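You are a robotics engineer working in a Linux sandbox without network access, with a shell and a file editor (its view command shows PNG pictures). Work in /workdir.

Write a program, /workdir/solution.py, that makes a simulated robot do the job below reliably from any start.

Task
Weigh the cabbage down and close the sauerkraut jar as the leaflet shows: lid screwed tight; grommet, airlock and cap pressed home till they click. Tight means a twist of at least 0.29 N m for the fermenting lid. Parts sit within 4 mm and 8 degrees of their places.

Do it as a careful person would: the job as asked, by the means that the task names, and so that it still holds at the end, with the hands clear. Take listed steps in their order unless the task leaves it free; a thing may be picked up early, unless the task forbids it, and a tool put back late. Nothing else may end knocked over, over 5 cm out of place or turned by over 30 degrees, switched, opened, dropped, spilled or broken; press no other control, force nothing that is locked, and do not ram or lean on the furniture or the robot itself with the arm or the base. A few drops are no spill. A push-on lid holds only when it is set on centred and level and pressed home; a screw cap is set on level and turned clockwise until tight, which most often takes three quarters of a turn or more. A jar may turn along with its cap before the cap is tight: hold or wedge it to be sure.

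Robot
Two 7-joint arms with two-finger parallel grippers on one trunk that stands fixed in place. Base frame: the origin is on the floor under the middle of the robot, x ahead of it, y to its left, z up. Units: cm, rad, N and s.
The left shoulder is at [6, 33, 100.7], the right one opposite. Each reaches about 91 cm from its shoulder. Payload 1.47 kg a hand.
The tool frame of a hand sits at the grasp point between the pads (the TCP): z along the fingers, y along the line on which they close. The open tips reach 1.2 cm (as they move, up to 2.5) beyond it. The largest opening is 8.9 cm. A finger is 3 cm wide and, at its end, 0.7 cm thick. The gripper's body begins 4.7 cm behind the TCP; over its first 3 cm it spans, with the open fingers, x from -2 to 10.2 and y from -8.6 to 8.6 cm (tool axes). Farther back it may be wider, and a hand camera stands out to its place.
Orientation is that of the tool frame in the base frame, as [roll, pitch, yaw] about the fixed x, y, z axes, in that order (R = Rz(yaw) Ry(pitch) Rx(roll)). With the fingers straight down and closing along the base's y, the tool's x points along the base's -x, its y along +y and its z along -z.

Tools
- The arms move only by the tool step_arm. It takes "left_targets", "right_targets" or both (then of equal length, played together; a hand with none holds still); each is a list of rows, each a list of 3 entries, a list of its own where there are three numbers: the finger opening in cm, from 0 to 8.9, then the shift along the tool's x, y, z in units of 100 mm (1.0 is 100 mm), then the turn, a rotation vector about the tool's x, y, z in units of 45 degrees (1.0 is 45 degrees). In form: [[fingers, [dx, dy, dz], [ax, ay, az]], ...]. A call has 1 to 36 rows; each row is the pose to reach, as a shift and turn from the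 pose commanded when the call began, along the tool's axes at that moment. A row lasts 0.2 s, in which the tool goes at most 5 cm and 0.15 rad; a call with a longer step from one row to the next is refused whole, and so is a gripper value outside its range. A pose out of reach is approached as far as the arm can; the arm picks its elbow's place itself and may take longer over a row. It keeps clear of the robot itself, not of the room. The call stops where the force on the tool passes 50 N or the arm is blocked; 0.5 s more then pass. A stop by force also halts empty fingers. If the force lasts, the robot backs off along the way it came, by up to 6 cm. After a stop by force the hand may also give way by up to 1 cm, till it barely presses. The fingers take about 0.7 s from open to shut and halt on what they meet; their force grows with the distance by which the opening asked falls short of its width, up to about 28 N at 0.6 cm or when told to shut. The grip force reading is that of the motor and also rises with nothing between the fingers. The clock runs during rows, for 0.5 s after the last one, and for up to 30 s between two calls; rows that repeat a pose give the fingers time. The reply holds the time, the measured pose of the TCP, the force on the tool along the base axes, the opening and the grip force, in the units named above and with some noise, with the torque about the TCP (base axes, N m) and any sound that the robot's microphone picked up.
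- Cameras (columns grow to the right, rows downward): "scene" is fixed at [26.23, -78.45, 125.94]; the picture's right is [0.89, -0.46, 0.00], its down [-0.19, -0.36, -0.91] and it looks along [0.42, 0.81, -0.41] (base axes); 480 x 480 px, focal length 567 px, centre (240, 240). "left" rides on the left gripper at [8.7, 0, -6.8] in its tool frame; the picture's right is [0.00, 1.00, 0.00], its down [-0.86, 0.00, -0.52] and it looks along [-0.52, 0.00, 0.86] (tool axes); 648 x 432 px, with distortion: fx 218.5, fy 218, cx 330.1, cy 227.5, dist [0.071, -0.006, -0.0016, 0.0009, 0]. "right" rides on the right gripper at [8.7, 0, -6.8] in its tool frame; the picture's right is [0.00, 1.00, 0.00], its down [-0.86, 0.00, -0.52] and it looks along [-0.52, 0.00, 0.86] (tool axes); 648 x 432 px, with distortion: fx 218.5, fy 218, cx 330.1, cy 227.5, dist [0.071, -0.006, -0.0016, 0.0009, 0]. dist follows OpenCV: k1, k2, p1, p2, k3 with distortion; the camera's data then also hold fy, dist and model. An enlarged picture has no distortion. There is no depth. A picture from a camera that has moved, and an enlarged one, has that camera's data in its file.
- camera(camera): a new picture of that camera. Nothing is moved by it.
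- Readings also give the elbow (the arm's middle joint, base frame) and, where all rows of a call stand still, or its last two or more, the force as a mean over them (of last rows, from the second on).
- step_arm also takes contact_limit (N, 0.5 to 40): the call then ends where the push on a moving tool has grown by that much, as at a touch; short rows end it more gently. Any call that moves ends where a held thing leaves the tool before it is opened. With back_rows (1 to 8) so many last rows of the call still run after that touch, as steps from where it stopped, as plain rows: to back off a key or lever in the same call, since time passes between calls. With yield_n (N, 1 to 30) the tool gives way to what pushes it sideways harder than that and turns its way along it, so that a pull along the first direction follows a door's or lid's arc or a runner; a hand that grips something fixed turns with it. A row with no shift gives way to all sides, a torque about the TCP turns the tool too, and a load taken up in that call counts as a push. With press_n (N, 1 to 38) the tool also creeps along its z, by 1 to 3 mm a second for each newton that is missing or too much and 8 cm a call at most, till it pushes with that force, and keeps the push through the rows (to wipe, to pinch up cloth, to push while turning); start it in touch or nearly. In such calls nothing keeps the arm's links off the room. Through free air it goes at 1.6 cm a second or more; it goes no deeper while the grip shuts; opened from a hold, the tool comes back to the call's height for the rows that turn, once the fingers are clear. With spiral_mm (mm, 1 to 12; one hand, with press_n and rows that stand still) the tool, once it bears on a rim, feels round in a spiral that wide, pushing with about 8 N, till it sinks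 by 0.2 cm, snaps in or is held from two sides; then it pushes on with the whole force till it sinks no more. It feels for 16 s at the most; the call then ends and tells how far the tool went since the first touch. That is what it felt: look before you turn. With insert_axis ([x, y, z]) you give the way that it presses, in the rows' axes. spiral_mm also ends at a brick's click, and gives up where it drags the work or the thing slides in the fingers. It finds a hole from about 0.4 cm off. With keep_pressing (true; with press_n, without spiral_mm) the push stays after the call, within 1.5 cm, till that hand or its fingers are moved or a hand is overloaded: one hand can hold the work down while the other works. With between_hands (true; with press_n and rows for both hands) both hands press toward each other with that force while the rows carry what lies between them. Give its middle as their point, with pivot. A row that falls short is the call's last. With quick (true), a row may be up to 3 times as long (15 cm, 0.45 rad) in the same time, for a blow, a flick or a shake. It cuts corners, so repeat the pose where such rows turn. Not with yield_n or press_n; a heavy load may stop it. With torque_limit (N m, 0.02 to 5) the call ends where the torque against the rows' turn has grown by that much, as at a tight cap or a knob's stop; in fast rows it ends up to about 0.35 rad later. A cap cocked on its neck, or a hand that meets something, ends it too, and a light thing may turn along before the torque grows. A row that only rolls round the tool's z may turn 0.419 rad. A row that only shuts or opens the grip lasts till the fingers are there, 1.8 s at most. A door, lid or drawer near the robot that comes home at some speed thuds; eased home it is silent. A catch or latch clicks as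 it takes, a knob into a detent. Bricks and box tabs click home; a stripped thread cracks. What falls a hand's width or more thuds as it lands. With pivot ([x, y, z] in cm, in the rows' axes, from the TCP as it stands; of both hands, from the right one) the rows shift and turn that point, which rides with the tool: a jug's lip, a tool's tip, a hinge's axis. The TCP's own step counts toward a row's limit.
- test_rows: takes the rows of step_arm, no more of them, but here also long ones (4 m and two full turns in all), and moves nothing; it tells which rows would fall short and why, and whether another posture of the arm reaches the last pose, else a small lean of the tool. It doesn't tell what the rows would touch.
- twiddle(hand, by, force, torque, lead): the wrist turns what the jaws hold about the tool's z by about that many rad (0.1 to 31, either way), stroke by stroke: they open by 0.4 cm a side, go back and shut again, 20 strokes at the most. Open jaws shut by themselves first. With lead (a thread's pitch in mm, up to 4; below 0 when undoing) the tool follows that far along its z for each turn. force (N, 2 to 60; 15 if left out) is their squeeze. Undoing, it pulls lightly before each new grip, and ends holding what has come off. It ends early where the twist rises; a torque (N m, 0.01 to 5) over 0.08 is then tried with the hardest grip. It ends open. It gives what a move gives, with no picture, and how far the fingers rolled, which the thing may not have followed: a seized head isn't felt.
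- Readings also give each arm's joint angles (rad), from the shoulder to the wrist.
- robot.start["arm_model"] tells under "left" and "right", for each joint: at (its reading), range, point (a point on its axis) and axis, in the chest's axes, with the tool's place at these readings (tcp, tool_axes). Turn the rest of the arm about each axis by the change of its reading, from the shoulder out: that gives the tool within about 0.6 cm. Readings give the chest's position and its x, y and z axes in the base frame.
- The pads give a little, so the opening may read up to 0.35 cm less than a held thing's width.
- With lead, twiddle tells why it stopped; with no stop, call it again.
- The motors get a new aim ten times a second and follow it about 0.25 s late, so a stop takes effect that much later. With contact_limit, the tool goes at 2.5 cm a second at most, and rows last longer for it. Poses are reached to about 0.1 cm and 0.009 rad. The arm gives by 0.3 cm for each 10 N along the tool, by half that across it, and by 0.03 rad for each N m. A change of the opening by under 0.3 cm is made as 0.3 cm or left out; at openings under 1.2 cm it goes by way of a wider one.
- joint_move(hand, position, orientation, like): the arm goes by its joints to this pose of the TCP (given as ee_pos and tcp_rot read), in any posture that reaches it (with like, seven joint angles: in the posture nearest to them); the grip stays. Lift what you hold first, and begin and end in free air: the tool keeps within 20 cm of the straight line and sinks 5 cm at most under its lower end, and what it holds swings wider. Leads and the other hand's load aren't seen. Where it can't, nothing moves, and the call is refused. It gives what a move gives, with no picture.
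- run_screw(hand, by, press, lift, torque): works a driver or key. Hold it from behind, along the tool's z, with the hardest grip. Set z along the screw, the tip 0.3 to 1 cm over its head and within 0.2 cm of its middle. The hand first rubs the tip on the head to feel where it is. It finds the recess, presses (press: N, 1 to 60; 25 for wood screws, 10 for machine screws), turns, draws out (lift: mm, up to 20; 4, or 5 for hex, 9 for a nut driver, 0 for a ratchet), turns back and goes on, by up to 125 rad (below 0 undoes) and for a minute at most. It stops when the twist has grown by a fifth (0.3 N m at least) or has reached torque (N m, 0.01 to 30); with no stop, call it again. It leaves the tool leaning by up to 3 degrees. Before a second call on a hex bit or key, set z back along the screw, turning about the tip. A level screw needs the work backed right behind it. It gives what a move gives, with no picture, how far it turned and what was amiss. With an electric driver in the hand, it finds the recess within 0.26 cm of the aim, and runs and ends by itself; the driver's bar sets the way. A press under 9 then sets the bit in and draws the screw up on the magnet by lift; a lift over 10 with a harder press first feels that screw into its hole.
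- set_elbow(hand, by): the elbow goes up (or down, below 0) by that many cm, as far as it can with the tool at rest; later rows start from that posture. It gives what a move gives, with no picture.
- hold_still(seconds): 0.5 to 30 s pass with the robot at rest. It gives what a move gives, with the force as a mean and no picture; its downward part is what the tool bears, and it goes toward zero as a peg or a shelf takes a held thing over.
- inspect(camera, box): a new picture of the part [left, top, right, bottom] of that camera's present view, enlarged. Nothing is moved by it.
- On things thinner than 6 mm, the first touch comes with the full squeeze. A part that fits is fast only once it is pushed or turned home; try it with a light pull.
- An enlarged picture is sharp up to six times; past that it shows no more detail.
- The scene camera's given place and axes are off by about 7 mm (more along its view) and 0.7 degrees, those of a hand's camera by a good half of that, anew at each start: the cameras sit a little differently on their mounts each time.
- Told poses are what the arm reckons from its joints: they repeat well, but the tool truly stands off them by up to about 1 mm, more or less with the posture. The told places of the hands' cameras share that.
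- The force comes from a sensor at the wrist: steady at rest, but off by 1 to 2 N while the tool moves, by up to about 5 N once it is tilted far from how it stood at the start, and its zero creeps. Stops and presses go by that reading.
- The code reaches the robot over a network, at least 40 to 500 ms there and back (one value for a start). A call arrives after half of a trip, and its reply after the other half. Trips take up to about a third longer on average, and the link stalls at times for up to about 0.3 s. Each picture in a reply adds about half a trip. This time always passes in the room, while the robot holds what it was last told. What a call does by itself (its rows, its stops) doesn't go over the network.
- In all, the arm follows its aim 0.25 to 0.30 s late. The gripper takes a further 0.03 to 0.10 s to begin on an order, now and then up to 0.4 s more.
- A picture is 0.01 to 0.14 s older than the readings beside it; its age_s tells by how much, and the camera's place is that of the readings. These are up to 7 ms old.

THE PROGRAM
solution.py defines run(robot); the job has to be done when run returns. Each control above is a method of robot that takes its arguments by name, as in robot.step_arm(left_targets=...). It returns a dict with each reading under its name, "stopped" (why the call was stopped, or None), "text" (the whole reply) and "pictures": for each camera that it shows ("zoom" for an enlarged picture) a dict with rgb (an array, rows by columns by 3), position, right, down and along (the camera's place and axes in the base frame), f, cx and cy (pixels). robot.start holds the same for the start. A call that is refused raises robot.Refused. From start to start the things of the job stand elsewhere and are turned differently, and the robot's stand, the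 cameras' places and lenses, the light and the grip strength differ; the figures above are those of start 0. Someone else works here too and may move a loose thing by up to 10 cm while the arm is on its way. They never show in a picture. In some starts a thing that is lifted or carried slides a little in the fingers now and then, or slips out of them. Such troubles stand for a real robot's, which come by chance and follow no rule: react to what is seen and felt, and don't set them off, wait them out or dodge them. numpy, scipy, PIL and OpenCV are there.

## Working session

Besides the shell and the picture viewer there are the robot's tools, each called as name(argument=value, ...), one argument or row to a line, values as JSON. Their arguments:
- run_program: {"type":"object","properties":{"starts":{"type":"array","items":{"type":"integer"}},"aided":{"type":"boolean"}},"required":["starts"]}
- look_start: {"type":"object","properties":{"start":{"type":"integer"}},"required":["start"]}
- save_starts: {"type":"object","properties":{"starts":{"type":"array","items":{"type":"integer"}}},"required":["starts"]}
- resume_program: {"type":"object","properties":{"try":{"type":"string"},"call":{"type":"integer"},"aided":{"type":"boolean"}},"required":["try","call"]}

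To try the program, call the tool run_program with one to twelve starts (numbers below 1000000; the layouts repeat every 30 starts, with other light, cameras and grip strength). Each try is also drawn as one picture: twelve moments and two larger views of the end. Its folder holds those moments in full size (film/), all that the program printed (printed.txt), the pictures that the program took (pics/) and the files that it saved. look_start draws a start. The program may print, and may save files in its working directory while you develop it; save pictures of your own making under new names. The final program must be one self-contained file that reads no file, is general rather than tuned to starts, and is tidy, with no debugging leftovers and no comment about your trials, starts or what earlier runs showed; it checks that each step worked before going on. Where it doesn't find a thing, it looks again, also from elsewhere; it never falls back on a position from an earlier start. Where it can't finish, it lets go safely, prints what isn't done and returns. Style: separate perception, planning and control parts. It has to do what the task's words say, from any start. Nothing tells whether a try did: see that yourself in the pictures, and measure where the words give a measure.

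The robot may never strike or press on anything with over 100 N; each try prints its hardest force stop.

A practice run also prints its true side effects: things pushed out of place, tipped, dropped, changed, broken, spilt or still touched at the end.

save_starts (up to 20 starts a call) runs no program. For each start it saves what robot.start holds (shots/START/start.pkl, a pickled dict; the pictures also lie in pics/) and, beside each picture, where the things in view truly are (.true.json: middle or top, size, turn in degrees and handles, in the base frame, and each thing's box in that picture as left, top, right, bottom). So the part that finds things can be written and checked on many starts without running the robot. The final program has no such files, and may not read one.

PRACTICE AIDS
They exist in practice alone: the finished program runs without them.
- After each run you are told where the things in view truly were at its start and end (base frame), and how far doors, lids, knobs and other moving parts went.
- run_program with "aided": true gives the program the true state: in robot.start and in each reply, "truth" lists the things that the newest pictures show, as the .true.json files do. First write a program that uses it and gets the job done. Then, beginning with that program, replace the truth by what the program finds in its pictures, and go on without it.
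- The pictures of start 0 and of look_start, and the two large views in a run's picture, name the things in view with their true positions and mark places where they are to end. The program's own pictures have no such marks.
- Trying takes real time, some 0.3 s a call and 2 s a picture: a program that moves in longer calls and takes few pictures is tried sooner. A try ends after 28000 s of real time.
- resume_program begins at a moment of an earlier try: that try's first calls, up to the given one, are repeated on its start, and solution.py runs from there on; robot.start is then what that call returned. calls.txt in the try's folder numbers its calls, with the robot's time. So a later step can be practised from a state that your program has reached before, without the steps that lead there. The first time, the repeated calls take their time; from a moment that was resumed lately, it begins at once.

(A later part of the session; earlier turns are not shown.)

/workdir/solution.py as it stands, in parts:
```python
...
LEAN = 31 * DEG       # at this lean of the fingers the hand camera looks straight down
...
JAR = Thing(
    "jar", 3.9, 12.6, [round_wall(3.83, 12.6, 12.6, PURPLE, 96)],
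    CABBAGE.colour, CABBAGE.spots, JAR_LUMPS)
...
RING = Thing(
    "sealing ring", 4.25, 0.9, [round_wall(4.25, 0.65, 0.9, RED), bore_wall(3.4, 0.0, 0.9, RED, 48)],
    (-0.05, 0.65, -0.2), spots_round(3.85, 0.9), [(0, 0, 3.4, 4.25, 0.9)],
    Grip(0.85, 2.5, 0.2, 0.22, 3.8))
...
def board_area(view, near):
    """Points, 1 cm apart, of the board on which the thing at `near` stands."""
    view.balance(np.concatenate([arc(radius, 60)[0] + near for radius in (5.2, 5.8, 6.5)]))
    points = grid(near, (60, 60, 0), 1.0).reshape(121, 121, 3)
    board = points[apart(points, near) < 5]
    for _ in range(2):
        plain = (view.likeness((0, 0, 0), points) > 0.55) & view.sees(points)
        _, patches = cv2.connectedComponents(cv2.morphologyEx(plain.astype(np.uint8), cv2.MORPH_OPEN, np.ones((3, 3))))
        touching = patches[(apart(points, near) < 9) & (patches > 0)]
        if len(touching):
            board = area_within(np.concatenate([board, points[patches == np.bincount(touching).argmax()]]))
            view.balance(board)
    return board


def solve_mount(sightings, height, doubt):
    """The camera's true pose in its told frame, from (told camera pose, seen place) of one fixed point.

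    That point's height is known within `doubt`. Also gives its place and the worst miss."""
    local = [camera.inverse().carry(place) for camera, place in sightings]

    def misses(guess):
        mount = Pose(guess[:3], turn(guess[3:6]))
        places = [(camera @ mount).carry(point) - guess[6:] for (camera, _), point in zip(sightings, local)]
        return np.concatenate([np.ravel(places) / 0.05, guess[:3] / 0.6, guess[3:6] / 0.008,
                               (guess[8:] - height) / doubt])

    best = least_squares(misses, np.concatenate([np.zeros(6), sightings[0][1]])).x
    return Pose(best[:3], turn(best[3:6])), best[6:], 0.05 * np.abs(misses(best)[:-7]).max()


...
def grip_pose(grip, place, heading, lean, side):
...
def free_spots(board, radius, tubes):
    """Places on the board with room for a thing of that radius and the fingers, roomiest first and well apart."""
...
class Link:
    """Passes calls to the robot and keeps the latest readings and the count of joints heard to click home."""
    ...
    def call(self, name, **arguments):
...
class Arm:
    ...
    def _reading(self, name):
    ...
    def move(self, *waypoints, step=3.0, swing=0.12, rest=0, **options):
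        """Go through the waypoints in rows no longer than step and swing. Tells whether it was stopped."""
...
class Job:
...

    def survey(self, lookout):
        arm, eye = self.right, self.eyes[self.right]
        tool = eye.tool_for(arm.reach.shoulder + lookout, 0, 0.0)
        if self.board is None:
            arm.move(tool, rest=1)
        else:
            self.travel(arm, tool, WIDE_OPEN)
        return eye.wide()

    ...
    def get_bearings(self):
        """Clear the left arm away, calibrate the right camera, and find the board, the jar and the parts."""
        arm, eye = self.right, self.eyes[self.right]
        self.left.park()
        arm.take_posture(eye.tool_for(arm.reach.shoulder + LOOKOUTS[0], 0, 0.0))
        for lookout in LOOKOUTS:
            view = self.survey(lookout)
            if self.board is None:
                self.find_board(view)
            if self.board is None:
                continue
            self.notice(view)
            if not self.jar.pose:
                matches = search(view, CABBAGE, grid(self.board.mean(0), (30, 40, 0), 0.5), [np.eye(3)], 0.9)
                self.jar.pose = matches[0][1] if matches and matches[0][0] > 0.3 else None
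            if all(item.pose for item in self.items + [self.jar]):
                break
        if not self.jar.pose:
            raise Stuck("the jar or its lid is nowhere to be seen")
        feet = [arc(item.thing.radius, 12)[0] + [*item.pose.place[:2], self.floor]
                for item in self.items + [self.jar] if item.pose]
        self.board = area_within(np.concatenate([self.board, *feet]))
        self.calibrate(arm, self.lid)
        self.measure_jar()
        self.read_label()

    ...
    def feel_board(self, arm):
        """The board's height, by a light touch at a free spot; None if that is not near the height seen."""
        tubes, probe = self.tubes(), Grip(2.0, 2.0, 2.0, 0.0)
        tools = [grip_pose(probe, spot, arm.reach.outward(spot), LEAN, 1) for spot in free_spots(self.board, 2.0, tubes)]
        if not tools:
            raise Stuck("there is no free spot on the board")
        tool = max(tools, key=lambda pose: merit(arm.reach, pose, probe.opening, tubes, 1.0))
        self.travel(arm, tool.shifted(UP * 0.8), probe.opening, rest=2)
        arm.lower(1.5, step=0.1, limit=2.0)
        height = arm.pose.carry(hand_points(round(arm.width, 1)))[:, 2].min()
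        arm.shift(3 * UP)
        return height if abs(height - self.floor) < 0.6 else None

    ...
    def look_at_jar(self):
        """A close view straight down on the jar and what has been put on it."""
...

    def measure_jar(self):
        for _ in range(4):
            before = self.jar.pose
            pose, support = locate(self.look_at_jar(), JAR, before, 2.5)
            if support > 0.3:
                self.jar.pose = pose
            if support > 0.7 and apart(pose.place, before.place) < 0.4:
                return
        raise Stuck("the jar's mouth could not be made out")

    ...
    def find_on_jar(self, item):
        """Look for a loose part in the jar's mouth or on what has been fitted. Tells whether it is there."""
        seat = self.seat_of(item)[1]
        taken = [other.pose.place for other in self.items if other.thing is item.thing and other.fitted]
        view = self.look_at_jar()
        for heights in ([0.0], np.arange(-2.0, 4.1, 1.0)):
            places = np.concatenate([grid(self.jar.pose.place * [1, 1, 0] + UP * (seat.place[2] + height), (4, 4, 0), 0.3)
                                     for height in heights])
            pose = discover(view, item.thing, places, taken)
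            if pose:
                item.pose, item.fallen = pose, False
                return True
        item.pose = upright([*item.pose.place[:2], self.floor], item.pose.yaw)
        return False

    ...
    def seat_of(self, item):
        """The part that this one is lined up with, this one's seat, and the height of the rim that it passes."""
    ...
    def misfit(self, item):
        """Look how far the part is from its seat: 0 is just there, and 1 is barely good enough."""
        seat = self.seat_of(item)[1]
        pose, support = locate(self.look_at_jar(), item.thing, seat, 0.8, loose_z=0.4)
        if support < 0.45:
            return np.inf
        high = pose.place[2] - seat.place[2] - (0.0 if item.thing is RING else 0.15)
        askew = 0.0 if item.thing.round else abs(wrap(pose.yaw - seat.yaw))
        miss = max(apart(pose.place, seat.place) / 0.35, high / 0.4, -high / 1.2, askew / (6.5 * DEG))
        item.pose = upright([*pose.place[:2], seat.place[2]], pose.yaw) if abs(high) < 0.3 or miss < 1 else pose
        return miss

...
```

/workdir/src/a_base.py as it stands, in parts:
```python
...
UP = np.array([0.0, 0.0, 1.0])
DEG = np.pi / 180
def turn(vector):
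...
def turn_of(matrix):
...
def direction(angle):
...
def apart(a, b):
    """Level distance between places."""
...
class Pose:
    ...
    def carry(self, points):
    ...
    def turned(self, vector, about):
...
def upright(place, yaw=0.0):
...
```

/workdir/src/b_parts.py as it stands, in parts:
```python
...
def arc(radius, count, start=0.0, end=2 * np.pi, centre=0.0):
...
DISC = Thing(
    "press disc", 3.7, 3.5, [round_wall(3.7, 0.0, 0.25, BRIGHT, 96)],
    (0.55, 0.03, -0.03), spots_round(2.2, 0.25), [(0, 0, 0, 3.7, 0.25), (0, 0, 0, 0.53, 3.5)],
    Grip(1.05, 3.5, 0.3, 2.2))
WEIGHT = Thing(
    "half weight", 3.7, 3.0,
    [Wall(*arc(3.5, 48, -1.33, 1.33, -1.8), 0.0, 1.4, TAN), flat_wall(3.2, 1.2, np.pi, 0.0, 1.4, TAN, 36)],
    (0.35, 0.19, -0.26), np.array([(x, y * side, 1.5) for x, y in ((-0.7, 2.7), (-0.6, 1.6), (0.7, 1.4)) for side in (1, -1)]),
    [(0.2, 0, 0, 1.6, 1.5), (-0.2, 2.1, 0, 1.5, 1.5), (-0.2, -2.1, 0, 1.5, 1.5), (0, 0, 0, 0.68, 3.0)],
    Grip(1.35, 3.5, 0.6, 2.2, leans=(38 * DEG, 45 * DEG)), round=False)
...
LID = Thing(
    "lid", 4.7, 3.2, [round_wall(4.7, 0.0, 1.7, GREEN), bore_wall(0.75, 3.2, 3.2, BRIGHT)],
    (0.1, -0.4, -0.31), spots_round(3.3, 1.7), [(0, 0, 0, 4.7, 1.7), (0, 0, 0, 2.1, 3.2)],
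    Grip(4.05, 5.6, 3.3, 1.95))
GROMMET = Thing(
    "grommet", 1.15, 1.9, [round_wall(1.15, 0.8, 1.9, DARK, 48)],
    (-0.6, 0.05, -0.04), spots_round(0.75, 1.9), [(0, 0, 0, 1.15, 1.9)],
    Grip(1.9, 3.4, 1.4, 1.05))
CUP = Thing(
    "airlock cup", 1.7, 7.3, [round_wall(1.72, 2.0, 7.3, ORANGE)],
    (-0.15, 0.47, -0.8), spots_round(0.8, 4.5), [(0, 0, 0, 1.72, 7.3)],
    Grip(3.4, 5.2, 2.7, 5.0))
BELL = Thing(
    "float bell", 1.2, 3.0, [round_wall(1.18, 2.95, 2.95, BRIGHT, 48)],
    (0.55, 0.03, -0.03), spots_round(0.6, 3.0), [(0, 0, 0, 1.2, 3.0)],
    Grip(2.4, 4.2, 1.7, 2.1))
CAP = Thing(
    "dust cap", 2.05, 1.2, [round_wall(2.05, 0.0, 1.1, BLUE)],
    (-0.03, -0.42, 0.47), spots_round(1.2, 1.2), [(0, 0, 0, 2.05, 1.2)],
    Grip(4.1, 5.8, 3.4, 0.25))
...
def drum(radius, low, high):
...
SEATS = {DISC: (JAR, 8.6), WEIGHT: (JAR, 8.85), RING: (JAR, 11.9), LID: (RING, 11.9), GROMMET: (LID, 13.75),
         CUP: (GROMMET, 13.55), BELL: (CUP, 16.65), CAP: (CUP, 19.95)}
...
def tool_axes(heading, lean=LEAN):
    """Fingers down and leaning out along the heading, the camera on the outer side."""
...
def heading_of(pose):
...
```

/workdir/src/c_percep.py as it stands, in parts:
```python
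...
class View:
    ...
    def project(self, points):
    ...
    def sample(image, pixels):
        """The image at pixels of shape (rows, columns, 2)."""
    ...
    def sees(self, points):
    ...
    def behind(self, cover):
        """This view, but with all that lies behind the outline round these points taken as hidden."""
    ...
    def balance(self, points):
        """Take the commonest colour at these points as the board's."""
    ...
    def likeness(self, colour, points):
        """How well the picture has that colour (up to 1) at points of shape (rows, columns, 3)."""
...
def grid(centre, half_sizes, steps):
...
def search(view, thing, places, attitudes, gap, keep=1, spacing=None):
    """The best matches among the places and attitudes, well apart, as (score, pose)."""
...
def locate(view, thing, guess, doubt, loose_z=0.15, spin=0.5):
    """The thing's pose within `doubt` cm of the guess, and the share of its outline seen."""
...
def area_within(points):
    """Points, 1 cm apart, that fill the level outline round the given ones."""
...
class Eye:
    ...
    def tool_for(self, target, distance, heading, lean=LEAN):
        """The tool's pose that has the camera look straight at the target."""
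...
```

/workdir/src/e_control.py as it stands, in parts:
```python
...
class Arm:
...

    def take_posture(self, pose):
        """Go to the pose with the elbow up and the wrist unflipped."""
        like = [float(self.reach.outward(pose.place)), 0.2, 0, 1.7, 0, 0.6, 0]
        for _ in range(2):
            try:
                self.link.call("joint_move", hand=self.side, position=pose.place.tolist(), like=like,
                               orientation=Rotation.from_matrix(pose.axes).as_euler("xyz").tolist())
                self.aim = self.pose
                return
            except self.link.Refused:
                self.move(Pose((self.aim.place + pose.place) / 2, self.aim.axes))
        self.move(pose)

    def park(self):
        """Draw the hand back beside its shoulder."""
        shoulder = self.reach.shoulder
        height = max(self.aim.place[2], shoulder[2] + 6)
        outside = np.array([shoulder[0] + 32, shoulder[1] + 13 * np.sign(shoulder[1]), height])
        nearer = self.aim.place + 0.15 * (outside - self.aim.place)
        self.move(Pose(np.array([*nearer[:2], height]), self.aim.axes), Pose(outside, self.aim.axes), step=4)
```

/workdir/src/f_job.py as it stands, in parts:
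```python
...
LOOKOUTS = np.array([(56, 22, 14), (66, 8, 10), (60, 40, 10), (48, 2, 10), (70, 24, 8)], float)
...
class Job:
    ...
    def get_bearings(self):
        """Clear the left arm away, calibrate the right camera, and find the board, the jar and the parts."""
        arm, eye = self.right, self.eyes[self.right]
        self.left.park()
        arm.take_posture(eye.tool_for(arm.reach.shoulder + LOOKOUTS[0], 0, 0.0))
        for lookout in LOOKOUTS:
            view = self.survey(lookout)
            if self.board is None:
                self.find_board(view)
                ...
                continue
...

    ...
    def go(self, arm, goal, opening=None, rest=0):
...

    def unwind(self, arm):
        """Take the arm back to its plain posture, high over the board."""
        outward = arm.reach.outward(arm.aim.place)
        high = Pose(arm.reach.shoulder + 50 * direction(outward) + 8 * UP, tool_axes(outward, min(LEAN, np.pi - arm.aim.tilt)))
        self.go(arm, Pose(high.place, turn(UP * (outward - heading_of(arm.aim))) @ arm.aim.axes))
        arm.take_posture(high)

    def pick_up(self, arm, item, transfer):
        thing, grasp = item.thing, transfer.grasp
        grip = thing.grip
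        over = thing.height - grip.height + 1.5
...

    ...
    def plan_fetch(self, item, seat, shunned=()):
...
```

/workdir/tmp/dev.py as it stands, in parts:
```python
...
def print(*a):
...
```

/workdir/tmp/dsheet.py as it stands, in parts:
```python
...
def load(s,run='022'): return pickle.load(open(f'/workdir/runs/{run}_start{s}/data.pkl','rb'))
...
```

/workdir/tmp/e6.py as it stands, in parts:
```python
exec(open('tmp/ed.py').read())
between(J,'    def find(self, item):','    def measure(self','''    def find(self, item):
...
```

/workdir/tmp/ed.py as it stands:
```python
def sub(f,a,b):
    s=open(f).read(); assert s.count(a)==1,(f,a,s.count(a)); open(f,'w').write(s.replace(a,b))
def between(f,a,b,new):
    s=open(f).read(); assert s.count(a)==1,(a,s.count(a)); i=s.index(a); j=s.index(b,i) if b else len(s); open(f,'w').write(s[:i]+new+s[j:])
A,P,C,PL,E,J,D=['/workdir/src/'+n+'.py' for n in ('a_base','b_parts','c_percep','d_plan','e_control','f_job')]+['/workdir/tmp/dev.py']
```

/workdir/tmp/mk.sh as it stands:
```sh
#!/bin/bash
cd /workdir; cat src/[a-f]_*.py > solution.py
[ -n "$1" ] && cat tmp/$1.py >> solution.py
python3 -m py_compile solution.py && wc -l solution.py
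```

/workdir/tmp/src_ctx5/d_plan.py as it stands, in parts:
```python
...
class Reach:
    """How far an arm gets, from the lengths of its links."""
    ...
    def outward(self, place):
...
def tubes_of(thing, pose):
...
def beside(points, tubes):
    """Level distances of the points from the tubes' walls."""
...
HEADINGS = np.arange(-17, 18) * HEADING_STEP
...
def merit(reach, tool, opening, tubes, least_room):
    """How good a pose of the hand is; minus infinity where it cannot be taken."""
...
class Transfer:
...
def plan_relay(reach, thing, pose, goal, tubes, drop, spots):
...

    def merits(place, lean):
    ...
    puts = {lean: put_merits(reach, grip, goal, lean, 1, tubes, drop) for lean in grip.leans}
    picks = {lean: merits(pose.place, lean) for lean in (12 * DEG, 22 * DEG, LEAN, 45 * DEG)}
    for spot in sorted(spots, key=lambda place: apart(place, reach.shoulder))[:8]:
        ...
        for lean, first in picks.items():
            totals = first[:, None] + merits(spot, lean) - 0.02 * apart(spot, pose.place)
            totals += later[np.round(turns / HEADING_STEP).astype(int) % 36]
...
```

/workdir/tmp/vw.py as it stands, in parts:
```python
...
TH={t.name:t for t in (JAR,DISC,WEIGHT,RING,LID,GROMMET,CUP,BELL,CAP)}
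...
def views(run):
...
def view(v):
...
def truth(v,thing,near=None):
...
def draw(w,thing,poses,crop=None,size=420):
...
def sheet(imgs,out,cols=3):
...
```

```bash
cd /workdir; cat > tmp/t34.py <<'E'
exec(open('/workdir/tmp/vw.py').read())
import re,collections
def board2(view, near,TH,STEP):
    view.balance(np.concatenate([arc(radius, 60)[0] + near for radius in (5.2, 5.8, 6.5)]))
    points = grid(near, (60, 60, 0), 0.5).reshape(241, 241, 3)
    steps = cv2.morphologyEx(view.sample(view.logs, view.project(points)), cv2.MORPH_GRADIENT, np.ones((3, 3))).max(-1)
    plain = (view.likeness((0, 0, 0), points) > TH) & (steps < STEP) & view.sees(points)
    _, patches = cv2.connectedComponents(cv2.morphologyEx(plain.astype(np.uint8), cv2.MORPH_OPEN, np.ones((3, 3))))
    near_=apart(points, near)
    board = area_within(points[(near_ < 5) | (patches>0)&np.isin(patches, patches[near_ < 7])])
    return board
P=collections.defaultdict(list); N=collections.defaultdict(list); B=collections.defaultdict(list)
slab=grid(np.array([73.5,-9,75]),(15,24,0),1.0); jar=upright([81.5,-9,75]).carry(drum(6,0,12.6))
for d in sorted(glob.glob('/workdir/runs/04[578]*')+glob.glob('/workdir/runs/032*')):
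    try: V=views(os.path.basename(d))
    except Exception as e: continue
    L=open(d+'/log.txt').read(); v=V[min(V)]; w=view(v)
    m=re.search(r'sight +lid +\[(.*?)\] s \S+ d \[(.*?)\]',L); near=np.array(m[1].split(),float)-np.array(m[2].split(),float)
    for k in product((.6,.8,.87),(.15,9)):
        b=board2(w,near,*k); B[k].append([len(b),*b.min(0)[:2],*b.max(0)[:2]])
    if '04' not in d[-12:-8]: continue
    looks=[n for n,v in V.items() if v['who']=='look_at_jar']
    def sc(n,th,seat):
        w=view(V[n]); c=w.behind(jar); c.balance(slab); w.neutral=c.neutral
        p,s=locate(w,th,upright(seat,np.sign(seat[1]+9)*np.pi/2),.8,loose_z=.4)
        return s,(w.likeness(th.colour,p.carry(th.spots)[None]).mean() if w.neutral is not None else np.nan),p.place[2]-seat[2],*(np.median(w.sample(w.logs,w.project(p.carry(th.spots)[None]))[0],0)@[[0,1,0],[1,-1,-1],[0,0,1]])
    for m in re.finditer(r'\[(\d+)\] misfit +(.{7}) +\[(.*?)\] s (\S+) d \[(.*?)\].*?err \[(.*?)\] Ttilt (\d+)',L):
        th=next(t for t in TH.values() if t.name[-7:].strip()==m[2].strip()); n=int(m[1])
        seat=np.array(m[3].split(),float)-np.array(m[5].split(),float); prev=[k for k in looks if k<n][-1]
        if int(m[7])<3 and np.abs(np.array(m[6].split(),float)).max()<.7: P[th.name].append(sc(n,th,seat))
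        t=truth(V[prev],th,seat)
        if t is None or apart(t.place,seat)>(2 if th is WEIGHT else 5): N[th.name].append(sc(prev,th,seat))
for k,b in B.items(): b=np.array(b); print(k,len(b),b.min(0),b.max(0))
for k in P:
    p,n=np.array(P[k]),np.array(N[k]); print(k,len(p),'nan',np.isnan(p[:,1]).sum(),'min',np.nanmin(p,0),'max',np.nanmax(p,0)[2:],'\n      absent max',np.nanmax(n,0),'min',np.nanmin(n,0)[2:])
E
python3 tmp/t34.py; cat > tmp/fk.py <<'E'
exec(open('/workdir/tmp/vw.py').read())
S=pickle.load(open('/workdir/shots/49/start.pkl','rb')); M=S['arm_model']['right']; CH=Pose(np.array(S['chest position'],float),np.array(S['chest axes'],float).T)
def fk(q):
    T=Pose(np.array(M['tcp'],float),np.array(M['tool_axes'],float).T)
    for k in range(6,-1,-1): T=T.turned(np.array(M['axis'][k])*(q[k]-M['at'][k]),np.array(M['point'][k],float))
    return CH@T
def ik(T,like):
    f=lambda q:np.concatenate([(fk(q).place-T.place),30*turn_of(fk(q).axes@T.axes.T),.05*(q-like)])
    return least_squares(f,like,bounds=np.array(M['range']).T).x
R=Reach(S,'right')
if __name__=='__main__':
  for q0 in ([1.021,-0.368,-0.457,2.374,1.642,-0.4,-1.607],[0.63,0.71,-0.28,2.36,0.32,-0.89,0.16]):
    q0=np.array(q0); T0=fk(q0); out=R.outward(T0.place); print('from',T0.place,heading_of(T0)/DEG,180-T0.tilt/DEG)
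    for dist,h,lean in ((50,8,31),(50,8,0),(60,8,31),(60,0,31),(65,4,31),(50,0,31),(60,4,10)):
        T=Pose(R.shoulder+dist*direction(out)+h*UP,tool_axes(out,lean*DEG)); q=ik(T,np.array([out,.2,0,1.7,0,.6,0]))
        P=np.array([fk(q0+s*(q-q0)).place for s in np.linspace(0,1,21)]); print(dist,h,lean,q,'sink %.1f'%(min(T.place[2],T0.place[2])-P[:,2].min()),'dev %.1f'%np.linalg.norm(P-np.linspace(P[0],P[-1],21),axis=1).max())
E
python3 tmp/fk.py
```

```text
(0.6, 0.15) 30 [1541.     56.43  -34.89   88.43   15.11] [1683.     58.85  -32.91   89.83   17.09]
(0.6, 9) 30 [1683.     56.31  -35.89   88.68   15.92] [1757.     57.85  -33.64   90.42   17.84]
(0.8, 0.15) 30 [391.    56.43 -34.95  79.68  -6.95] [1666.     58.85  -28.71   89.83   17.09]
(0.8, 9) 30 [986.    56.43 -35.73  88.43  -1.7 ] [1743.     57.85  -33.6    89.85   17.84]
(0.87, 0.15) 30 [202.    56.69 -34.89  70.01 -12.2 ] [1337.     58.85  -27.64   89.54   16.15]
(0.87, 9) 30 [326.    56.43 -35.39  71.43 -11.21] [1499.     57.85  -32.49   89.85   17.84]
press disc 20 nan 0 min [ 0.9   0.85 -0.08  5.43 -0.02 -0.08] max [0.02 5.59 0.06 0.  ] 
      absent max [0.   0.17 0.   5.01 0.51 0.38] min [0.   4.64 0.31 0.13]
half weight 77 nan 0 min [ 0.86  0.6  -0.27  5.14  0.   -0.28] max [ 0.21  5.58  0.24 -0.14] 
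      absent max [0.6  0.59 0.36 5.59 0.67 0.44] min [-0.32  4.41 -0.03 -0.1 ]
sealing ring 19 nan 0 min [ 0.75  0.66 -0.04  4.69  0.55 -0.3 ] max [ 0.05  5.04  0.8  -0.2 ] 
      absent max [0.   0.18 0.   5.15 0.1  0.09] min [ 0.    4.73 -0.14 -0.09]
lid 19 nan 0 min [ 0.92  0.8  -0.06  5.05 -0.45 -0.35] max [ 0.01  5.29 -0.32 -0.21] 
      absent max [ 0.    0.    0.    5.04  0.79 -0.14] min [ 0.    4.63  0.55 -0.29]
grommet 18 nan 0 min [ 0.75  0.95 -0.08  4.33 -0.03 -0.06] max [0.09 4.61 0.08 0.06] 
      absent max [ 0.    0.    0.    5.39 -0.3  -0.19] min [ 0.    5.22 -0.45 -0.3 ]
airlock cup 18 nan 0 min [ 0.89  0.81 -0.08  4.96  0.32 -1.09] max [ 0.03  5.15  0.41 -0.7 ] 
      absent max [0.   0.09 0.   4.62 0.08 0.05] min [ 0.    4.34 -0.03 -0.05]
float bell 18 nan 0 min [ 0.98  0.85 -0.1   5.48 -0.01 -0.04] max [0.24 5.59 0.03 0.01] 
      absent max [ 0.    0.    0.    5.15  0.42 -0.74] min [ 0.    4.96  0.33 -1.09]
dust cap 18 nan 0 min [ 0.94  0.59  0.03  5.09 -0.3   0.28] max [ 0.15  5.31 -0.2   0.4 ] 
      absent max [ 0.    0.01  0.    5.12  0.37 -0.54] min [ 0.    4.71  0.19 -0.68]
from [ 54.68 -22.13 108.72] 12.712087369471307 60.13538048416635
50 8 31 [ 0.22 -0.31  0.    2.23  0.    0.69 -0.  ] sink -0.0 dev 10.6
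50 8 0 [ 0.22  0.08  0.    1.6   0.    1.46 -0.  ] sink 0.0 dev 18.4
60 8 31 [ 0.22  0.02  0.    1.88  0.    0.7  -0.  ] sink -0.0 dev 11.8
60 0 31 [ 0.22  0.08  0.    2.05  0.    0.47 -0.  ] sink -0.0 dev 10.3
65 4 31 [ 0.22  0.21  0.    1.76 -0.    0.63 -0.  ] sink -0.0 dev 12.2
50 0 31 [ 0.22 -0.25  0.    2.4   0.    0.44 -0.  ] sink -0.0 dev 8.9
60 4 10 [ 0.22  0.28  0.    1.51 -0.    1.18 -0.  ] sink 0.0 dev 17.2
from [ 62.77 -20.36  80.73] 0.6491903362353664 59.57424792131971
50 8 31 [ 0.22 -0.31  0.    2.23  0.    0.69 -0.  ] sink 0.0 dev 6.6
50 8 0 [ 0.22  0.08  0.    1.6   0.    1.46 -0.  ] sink 0.1 dev 12.1
60 8 31 [ 0.22  0.02  0.    1.88  0.    0.7  -0.  ] sink 0.0 dev 7.2
60 0 31 [ 0.22  0.08  0.    2.05  0.    0.47 -0.  ] sink 0.0 dev 5.1
65 4 31 [ 0.22  0.21  0.    1.76 -0.    0.63 -0.  ] sink 0.0 dev 6.8
50 0 31 [ 0.22 -0.25  0.    2.4   0.    0.44 -0.  ] sink 0.0 dev 4.5
60 4 10 [ 0.22  0.28  0.    1.51 -0.    1.18 -0.  ] sink 0.2 dev 10.2
```

```bash
cd /workdir; python3 - <<'E'
exec(open('tmp/ed.py').read())
between(C,"    points = grid(near, (60, 60, 0), 1.0).reshape(121, 121, 3)","def solve_mount",'''    points = grid(near, (60, 60, 0), 0.5).reshape(241, 241, 3)
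    square, distance = np.ones((3, 3)), apart(points, near)
    steps = cv2.morphologyEx(view.sample(view.logs, view.project(points)), cv2.MORPH_GRADIENT, square).max(-1)
    plain = (view.likeness((0, 0, 0), points) > 0.6) & (steps < 0.15) & view.sees(points)
    _, patches = cv2.connectedComponents(cv2.morphologyEx(plain.astype(np.uint8), cv2.MORPH_OPEN, square))
    return area_within(points[(distance < 5) | ((patches > 0) & np.isin(patches, patches[distance < 7]))])


''')
sub(J,'''        feet = [arc(item.thing.radius, 12)[0] + [*item.pose.place[:2], self.floor]
                for item in self.items + [self.jar] if item.pose]
        self.board = area_within(np.concatenate([self.board, *feet]))
''','''        self.board = area_within(np.concatenate([self.board, self.footprints()]))
''')
sub(J,'''    def survey(self, lookout):''','''    def footprints(self):
        return np.concatenate([arc(item.thing.radius, 12)[0] + [*item.pose.place[:2], self.floor]
                               for item in self.items + [self.jar] if item.pose])

    def survey(self, lookout):''')
sub(J,'''        tools = [grip_pose(probe, spot, arm.reach.outward(spot), LEAN, 1) for spot in free_spots(self.board, 2.0, tubes)]
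''','''        spots = free_spots(area_within(self.footprints()), 2.0, tubes) or free_spots(self.board, 2.0, tubes)
        tools = [grip_pose(probe, spot, arm.reach.outward(spot), LEAN, 1) for spot in spots]
''')
sub(J,'''    def measure_jar(self):''','''    def balance_beside_jar(self, view):
        beside_jar = view.behind(self.jar.pose.carry(drum(6.0, 0, JAR.height)))
        view.balance(self.board[beside_jar.sees(self.board)])

    def measure_jar(self):''')
sub(J,'''        view = self.look_at_jar()
        for heights''','''        view = self.look_at_jar()
        self.balance_beside_jar(view)
        for heights''')
sub(J,'''        seat = self.seat_of(item)[1]
        pose, support = locate(self.look_at_jar(), item.thing, seat, 0.8, loose_z=0.4)
        if support < 0.45:
            return np.inf
''','''        thing, seat, view = item.thing, self.seat_of(item)[1], self.look_at_jar()
        pose, support = locate(view, thing, seat, 0.8, loose_z=0.4)
        self.balance_beside_jar(view)
        if support < (0.73 if thing is WEIGHT else 0.5) or view.likeness(thing.colour, pose.carry(thing.spots)[None]).mean() < 0.33:
            return np.inf
''')
sub(J,"(0.0 if item.thing is RING else 0.15)","(0.0 if thing is RING else 0.15)")
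sub(J,"askew = 0.0 if item.thing.round else","askew = 0.0 if thing.round else")
E
grep -A2 "UNWIND" runs/048_start4[34]/log.txt | grep -i unwind | cut -c18-100
tmp/mk.sh; cat >> solution.py <<'E'

def run(robot):
    np.set_printoptions(precision=2,suppress=True)
    link=Link(robot); arm=Arm(link,'right'); arm.order=1.7; R=arm.reach
    R.shoulder=np.array([6,-33,100.7])
    def q(): return arm._reading('joint angles')
    def jm(T,like):
        try:
            link.call('joint_move',hand='right',position=T.place.tolist(),orientation=Rotation.from_matrix(T.axes).as_euler('xyz').tolist(),**({'like':list(map(float,like))} if like is not None else {})); arm.aim=arm.pose; return True
        except robot.Refused as e: return False
    low,q0=arm.pose,q(); out=R.outward(low.place); like=[out,.2,0,1.7,0,.6,0]
    tg=lambda d,h,l:Pose(R.shoulder+d*direction(out)+h*UP,tool_axes(out,l*DEG))
    for name,T0 in (('near',tg(50,8,60)),('far',tg(62,5,60)),('farther',tg(70,5,60))):
        arm.move(T0); qs=q(); print(name,qs)
        res=[]
        for k in ((50,8,31),(62,5,31),(62,5,45),(62,5,60),(55,5,10),(70,0,31)):
            ok=jm(tg(*k),like); res.append((k,ok and q()[[2,4,5]].tolist()))
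            if ok and not jm(T0,qs): res.append('no way back'); break
        print('  ',res)
E
```

```text
log.txt:   UNWIND from [ 0.36  0.74 -0.56  2.16 -0.52 -0.87  0.56]
log.txt-   [330] unwind [ 0.03 -0.31 -0.01  2.23 -0.    0.69  0.01]
log.txt:   UNWIND from [-0.63  0.73  0.7   2.23  0.1  -0.64 -0.58]
log.txt-   [323] unwind [ 0.01 -0.31  0.01  2.23  0.    0.69 -0.01]
1964 solution.py
```

resume_program(
  try="048_start49",
  call=445,
)

```text
start 49: the program ran to its end; ended at 884 s after 39 calls; force stops 0; side effects: w airlock bell is still touched; picture: runs/049_start49/film.png
truly, at the start (base frame, cm): press disc middle [62.5, 3.5, 76.7], turned -90.0 degrees; half weight middle [62.5, 12.4, 76.5], turned -90.0 degrees; half weight middle [73.0, 12.4, 76.5], turned -90.0 degrees; sealing ring middle [62.5, -7.6, 75.4], turned -90.0 degrees; float bell middle [60.0, -29.0, 76.5], turned -90.0 degrees; fermenting lid middle [62.5, -19.8, 76.6], turned -90.0 degrees; rubber grommet middle [74.0, -25.0, 77.4], turned -90.0 degrees; airlock cup middle [74.0, -30.8, 78.9], turned -90.0 degrees; dust cap middle [66.5, -31.2, 75.6], turned -90.0 degrees
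truly, at the end (base frame, cm): press disc middle [81.7, -9.0, 85.3], turned -94.0 degrees; half weight middle [81.8, -6.9, 85.4], turned 88.0 degrees; half weight middle [81.5, -11.1, 85.4], turned -94.0 degrees; sealing ring middle [81.5, -9.0, 87.3], turned -99.0 degrees; float bell middle [75.3, -17.4, 103.9], turned 103.0 degrees; fermenting lid middle [81.5, -9.0, 88.0], turned 173.0 degrees; rubber grommet middle [81.5, -9.0, 89.7], turned -58.0 degrees; airlock cup middle [81.5, -9.0, 92.2], turned -90.0 degrees; dust cap middle [66.5, -31.2, 75.6], turned -90.0 degrees; sauerkraut jar middle [81.5, -9.0, 81.3], turned -94.0 degrees; slate slab middle [73.5, -9.0, 75.7], turned -90.0 degrees; airlock leaflet middle [107.7, -12.2, 87.3], turned -92.0 degrees
near [ 0.24 -0.38  0.15  2.58  0.88 -0.15 -0.74]
   [((50, 8, 31), [0.005, 0.003, 0.679]), ((62, 5, 31), [0.086, -0.014, 0.623]), ((62, 5, 45), [0.094, -0.023, 0.213]), ((62, 5, 60), [0.045, 0.03, -0.243]), ((55, 5, 10), [0.096, -0.014, 1.159]), ((70, 0, 31), [-0.03, 0.028, 0.59])]
far [ 0.59  0.06 -0.41  2.28 -0.19 -0.25  0.19]
   [((50, 8, 31), [-0.003, 0.0, 0.691]), ((62, 5, 31), [-0.016, -0.002, 0.623]), ((62, 5, 45), [-0.208, 0.023, 0.22]), ((62, 5, 60), [-0.239, -0.108, -0.246]), ((55, 5, 10), [-0.014, 0.0, 1.15]), ((70, 0, 31), [-0.045, 0.03, 0.597])]
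farther [ 0.22  0.29 -0.02  1.96 -0.12 -0.16  0.11]
   [((50, 8, 31), [0.016, -0.002, 0.682]), ((62, 5, 31), [0.089, -0.017, 0.62]), ((62, 5, 45), [0.127, -0.023, 0.206]), ((62, 5, 60), [-0.182, -0.091, -0.243]), ((55, 5, 10), [0.08, -0.01, 1.161]), ((70, 0, 31), [0.021, -0.021, 0.586])]
```

```bash
cd /workdir; sed -n 444,451p runs/048_start49/calls.txt; tmp/mk.sh; cat >> solution.py <<'E'

def run(robot):
    np.set_printoptions(precision=2,suppress=True)
    link=Link(robot); arm=Arm(link,'right'); arm.order=1.7; R=arm.reach
    R.shoulder=np.array([6,-33,100.7])
    def q(): return arm._reading('joint angles')
    def jm(T,like):
        try:
            link.call('joint_move',hand='right',position=T.place.tolist(),orientation=Rotation.from_matrix(T.axes).as_euler('xyz').tolist(),**({'like':list(map(float,like))} if like is not None else {})); arm.aim=arm.pose; return True
        except robot.Refused as e: return False
    T0,qs=arm.pose,q(); out=R.outward(T0.place); like=[out,.2,0,1.7,0,.6,0]; print(qs)
    tg=lambda d,h,l:Pose(R.shoulder+d*direction(out)+h*UP,tool_axes(out,l*DEG))
    for k in ((50,8,31),(62,5,31),(62,5,60),(50,8,60),(55,5,10),(70,0,31)):
        ok=jm(tg(*k),like); print(k,ok and q())
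        if ok and not jm(T0,qs): print('no way back'); break
    link.call('set_elbow',hand='right',by=20); print('elbow',q(),jm(tg(50,8,31),like),q())
E
```

```text
444 807.5 s step_arm
445 809.0 s step_arm
446 812.2 s step_arm
447 813.2 s step_arm
448 814.1 s step_arm
449 816.2 s step_arm
450 818.8 s step_arm
451 819.7 s step_arm
1964 solution.py
```

resume_program(
  try="048_start49",
  call=446,
)

```text
start 49: the program ran to its end; ended at 815 s after 8 calls; force stops 0; side effects: w airlock bell is still touched; picture: runs/050_start49/film.png
truly, at the start (base frame, cm): press disc middle [62.5, 3.5, 76.7], turned -90.0 degrees; half weight middle [62.5, 12.4, 76.5], turned -90.0 degrees; half weight middle [73.0, 12.4, 76.5], turned -90.0 degrees; sealing ring middle [62.5, -7.6, 75.4], turned -90.0 degrees; float bell middle [60.0, -29.0, 76.5], turned -90.0 degrees; fermenting lid middle [62.5, -19.8, 76.6], turned -90.0 degrees; rubber grommet middle [74.0, -25.0, 77.4], turned -90.0 degrees; airlock cup middle [74.0, -30.8, 78.9], turned -90.0 degrees; dust cap middle [66.5, -31.2, 75.6], turned -90.0 degrees
truly, at the end (base frame, cm): press disc middle [81.7, -9.0, 85.3], turned -94.0 degrees; half weight middle [81.8, -6.9, 85.4], turned 88.0 degrees; half weight middle [81.5, -11.1, 85.4], turned -94.0 degrees; float bell middle [55.8, -21.8, 106.9], turned 103.0 degrees; fermenting lid middle [81.5, -9.0, 88.0], turned 173.0 degrees; rubber grommet middle [81.5, -9.0, 89.7], turned -58.0 degrees; airlock cup middle [81.5, -9.0, 92.2], turned -90.0 degrees; dust cap middle [66.5, -31.2, 75.6], turned -90.0 degrees; slate slab middle [73.5, -9.0, 75.7], turned -90.0 degrees; sauerkraut jar middle [81.5, -9.0, 81.3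], turned -94.0 degrees
[ 1.02 -0.37 -0.46  2.37  1.64 -0.4  -1.61]
(50, 8, 31) False
(62, 5, 31) False
(62, 5, 60) False
(50, 8, 60) False
(55, 5, 10) False
(70, 0, 31) False
elbow [ 0.57 -0.31 -0.09  2.32  1.93 -0.26 -1.83] False [ 0.57 -0.31 -0.09  2.32  1.93 -0.26 -1.83]
```

```bash
cd /workdir; python3 - <<'E'
exec(open('tmp/ed.py').read())
between(E,"    def take_posture(self, pose):","    def park(self):",'''    def take_posture(self, pose, *detours):
        """Go to the pose with the elbow up and the wrist unflipped, if need be from one of the detours."""
        like = [float(self.reach.outward(pose.place)), 0.2, 0, 1.7, 0, 0.6, 0]
        for detour in (*detours, pose):
            try:
                self.link.call("joint_move", hand=self.side, position=pose.place.tolist(), like=like,
                               orientation=Rotation.from_matrix(pose.axes).as_euler("xyz").tolist())
                self.aim = self.pose
                return
            except self.link.Refused:
                self.move(detour)

''')
between(J,"    def unwind(self, arm):","    def pick_up(",'''    def unwind(self, arm):
        """Take the arm back to its plain posture, high over the board."""
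        outward = arm.reach.outward(arm.aim.place)
        axes = turn(UP * (outward - heading_of(arm.aim))) @ arm.aim.axes
        first, *others = (Pose(arm.reach.shoulder + out * direction(outward) + up * UP, axes)
                          for out, up in ((62, 4), (68, 4), (55, 12), (62, 15)))
        self.go(arm, first)
        arm.take_posture(Pose(first.place + 2 * UP, tool_axes(outward, min(LEAN, np.pi - first.tilt))), *others)

''')
sub(J,"        arm.take_posture(eye.tool_for(arm.reach.shoulder + LOOKOUTS[0], 0, 0.0))\n","""        first = eye.tool_for(arm.reach.shoulder + LOOKOUTS[0], 0, 0.0)
        arm.take_posture(first, Pose((arm.aim.place + first.place) / 2, arm.aim.axes))
""")
sub(PL,"for lean in (12 * DEG, 22 * DEG, LEAN, 45 * DEG)}","for lean in np.array([12, 22, 31, 45, 54, 62]) * DEG}")
sub(PL,"merits(spot, lean) - 0.02 * apart(spot, pose.place)","merits(spot, lean) - 0.02 * apart(spot, pose.place) - 8 * max(0, lean - 45 * DEG)")
E
cat > tmp/t35.py <<'E'
exec(open('/workdir/tmp/fk.py').read().split("if __name__")[0])
from multiprocessing import Pool
L=Reach(S,'left')
order=[(DISC,(62.5,3.5,75)),(WEIGHT,(73,12.65,75)),(WEIGHT,(62.5,12.65,75)),(RING,(62.5,-7.6,75)),(LID,(62.5,-19.8,75)),(GROMMET,(74,-25,76.5)),(CUP,(74,-30.8,75.3)),(BELL,(60,-29,75)),(CAP,(66.5,-31.2,75))]
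jar=upright([81.5,-9,75],np.pi); board=grid(np.array([73.5,-9,75]),(15,24,0),1.0)
def seat(k):
    th=order[k][0]; s=upright(jar.place+UP*SEATS[th][1])
    if th is WEIGHT: y=(-1 if k==1 else 1)*np.pi/2; s=upright(s.place+1.8*direction(y),y)
    return s
def tubes(k):
    t=tubes_of(JAR,jar)+[(74,-25,0,3,77.3),(74,-30.8,0,3,77.3)]
    for j,(th,p) in enumerate(order):
        if j!=k: t+=tubes_of(th,seat(j) if j<k else upright(p,-np.pi/2))
    return np.array(t)
def cell(a):
    k,x,y=a; th=order[k][0]; t=tubes(k); p=upright([x,y,75],-np.pi/2)
    if beside(p.place[None],t*[1,1,0,1,1]).min()<th.radius*(.5 if th is WEIGHT else 1)-.3: return ' '
    r=plan_fetch(R,th,p,seat(k),t,board)
    if r: return '.' if r.goal.place[2]>80 else 'r'
    ok=any(np.isfinite(merit(L,grip_pose(th.grip,p.place,h,l*DEG,1),th.grip.opening,t,.2)) for h in HEADINGS for l in (22,31,45,54,62))
    return 'L' if ok else '#'
if __name__=='__main__':
    xs=np.arange(88,49,-3.5); ys=np.arange(19,-40,-3.5); ks=[0,1,3,4,5,7,8]
    with Pool() as P: out={k:np.array(P.map(cell,[(k,x,y) for x in xs for y in ys])).reshape(len(xs),-1) for k in ks}
    print('     '+' | '.join(order[k][0].name[-10:].ljust(len(ys)) for k in ks))
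    for i,x in enumerate(xs): print('%4.0f '%x+' | '.join(''.join(out[k][i]) for k in ks))
E
nproc; time python3 tmp/t35.py
```

```text
2
     press disc        | alf weight        | aling ring        | lid               | grommet           | float bell        | dust cap         
  88 LLLLLL     ...... | LLLLLL#   r...... | LLLLLL     ...... | LLLLLL     ...... | LLLLLL## ##...... | LLLLLL#   r...... | LLLLLL#   #......
  84 LLLrrL     ...... | LLLrrL     ...... | LLLrL.     ...... | LLLrrL     ...... | LLLLrL#   #...... | LLLrrL#   #...... | LLLLrL     ......
  81 LLr...     ...... | LLr..r     ...... | Lrr...     ...... | LLr..          .. | LLr...     ...... | LLr...     ...... | LLr...     ......
  78 r  ...     .    . | r....rr   ..    . | r.....          . | rr....            | rr....L   ...  r. | r.....r   ...  .. | Lr....     .    .
  74 .   ...   .       | ........ ...    . | ......            | ......            | ........r...    . | ............    . | ........ ...    .
  70 .   .......     . | ............    . | ...........     . | ...........       | .............  .. | .............  .. | ............    .
  67 .  ...          . | .. ....  .   .  . | .........         | ............      | ..............  . | ..............  . | .................
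  64 .   ..          . | .  ...       . .. | .........       . | .............   . | ................. | ................. | .................
  60 .   ..          . | .  ....        .. | .........       . | .............   . | .............. .. | ................. | .................
  56 .  ....  .     .. | ........... ..... | ..........     .. | .............  .. | ................. | ................. | .................
  53 ................. | ................. | ................. | ................. | ................. | ................. | .................
  50 ................. | ................. | ................. | ................. | ................. | ................. | .................
real	2m6.530s
user	3m57.434s
sys	0m0.135s
```

```bash
cd /workdir; sed -n '/DRILL drop sealing/,/== fit lid/p' runs/048_start49/log.txt | grep -v -E "CONTACT|measure_bas" | sed 's/  */ /g' | cut -c1-140 | awk 'NR<=15 || /pick_up|misfit/'; echo; sed -n '/== fit sealing/,/== fit lid/p' runs/048_start48/log.txt | grep -v -E "CONTACT" | sed 's/  */ /g' | cut -c1-140 | sed -n 5,12p; python3 - <<'E'
exec(open('/workdir/tmp/vw.py').read())
V=views('048_start49'); ks=[k for k in V if 126<k<160]; print([(k,V[k]['who']) for k in ks])
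im=[]
for k in [k for k in ks if V[k]['who'] in('look_at_jar',)][:1]+[k for k in ks if V[k]['who']=='pick_up'][:1]:
    im.append(draw(view(V[k]),RING,[truth(V[k],RING)],crop=1.5,size=420))
k=[k for k in V if k>126 and V[k]['who']=='line_up'][0]; v=V[k]; im.append(draw(view(v),RING,[Pose(*v['tool'])@Pose(*v['held'][1:])],crop=1.5))
sheet(im,'tmp/o.png')
E
```

```text
 [126] DRILL drop sealing ring at [81.51 -8.99 88.65]
Trying again: the sealing ring slipped out of the fingers.
 [130] misfit ng ring [81.01 -9.98 87.64] s 0.62 d [-0.6 -0.89 0.67] tilt 0.0 err [ 0.11 -0.18 0.09] Ttilt 12
The sealing ring does not sit right yet.
 [135] pick_up ng ring [ 81.07 -10.2 87.63] s 0.31 d [ 0.13 -0.21 0.01] tilt 0.0 err [ 0.17 -0.4 0.08] Ttilt 12
Trying again: the sealing ring is no longer between the fingers.
 [141] pick_up ng ring [ 80.89 -10.08 87.54] s 0.36 d [-0.1 -0.07 -0.07] tilt 0.0 err [-0.01 -0.28 -0.01] Ttilt 12
Trying again: the sealing ring is no longer between the fingers.
 [147] pick_up ng ring [81.17 -9.74 87.63] s 0.38 d [0.21 0.27 0.03] tilt 0.0 err [0.27 0.06 0.08] Ttilt 12
Trying again: the sealing ring is no longer between the fingers.
 [153] pick_up ng ring [80.98 -9.84 87.53] s 0.43 d [ 0.02 0.21 -0.04] tilt 0.0 err [ 0.08 -0.04 -0.02] Ttilt 12
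 [155] pick_up h 50->50 lean 31 goal [81.61 -9.08 86.97] merit 1.2 w 0.81 f 23.6 q [ 0.57 -0.15 0.73]
 [157] HELD ng ring [ 82.07 -14.97 89.63] s 0.53 d [-0.39 -0.49 0.17] tilt 1.4 err [-0.12 -0.36 0.08] Ttilt 12
 [165] lower left 1.75 foot [81.57 -9.09 88.16]
The sealing ring has caught on the rim; lining it up again.
 [232] misfit ng ring [81.88 -8.72 86.6 ] s 0.23 d [ 0.27 0.29 -0.37] tilt 0.0 err [ 1.18 1.38 -0.95] Ttilt 0
 [237] pick_up ng ring [ 80.79 -10.17 87.69] s 0.99 d [-0.02 0.02 0.06] tilt 0.0 err [ 0.09 -0.07 0.14] Ttilt 0
 [239] pick_up h 50->50 lean 31 goal [81.61 -9.01 86.97] merit 3.2 w 0.81 f 16.2 q [ 0.51 -0.07 0.73]
 [253] misfit ng ring [81.54 -8.98 86.97] s 0.92 d [-0.07 0.04 -0. ] tilt 0.0 err [ 0.04 -0.08 0.12] Ttilt 0

 [119] HELD ng ring [ 79.93 -13.71 89.64] s 0.89 d [0.36 0.1 0.01] tilt 0.5 err [ 0.13 -0.01 -0.01] Ttilt 3
 [119] measure_bas jar [81.53 -9.02 75.04] s 1.00 d [0.01 0.02 0. ] tilt 0 err [ 0.03 -0.02 0.04] Ttilt 0
 [127] lower left 1.28 foot [81.5 -9.01 87.65]
The sealing ring has caught on the rim; lining it up again.
 [130] HELD ng ring [ 79.84 -13.81 89.44] s 0.88 d [ 0. -0.02 0. ] tilt 0.1 err [ 0.04 -0.11 -0.01] Ttilt 3
 [130] measure_bas jar [81.52 -9.03 75.04] s 1.00 d [-0.01 -0. 0. ] tilt 0 err [ 0.02 -0.03 0.04] Ttilt 0
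 [135] lower left 1.21 foot [81.55 -9.02 87.54]
 [139] misfit ng ring [81.5 -9.05 86.99] s 0.82 d [-0.02 -0.02 0.05] tilt 0.0 err [ 0. -0.05 0.14] Ttilt 0
[(130, 'look_at_jar'), (132, 'look_at_jar'), (135, 'pick_up'), (138, 'look_at_jar'), (141, 'pick_up'), (144, 'look_at_jar'), (147, 'pick_up'), (150, 'look_at_jar'), (153, 'pick_up'), (157, 'line_up')]
```

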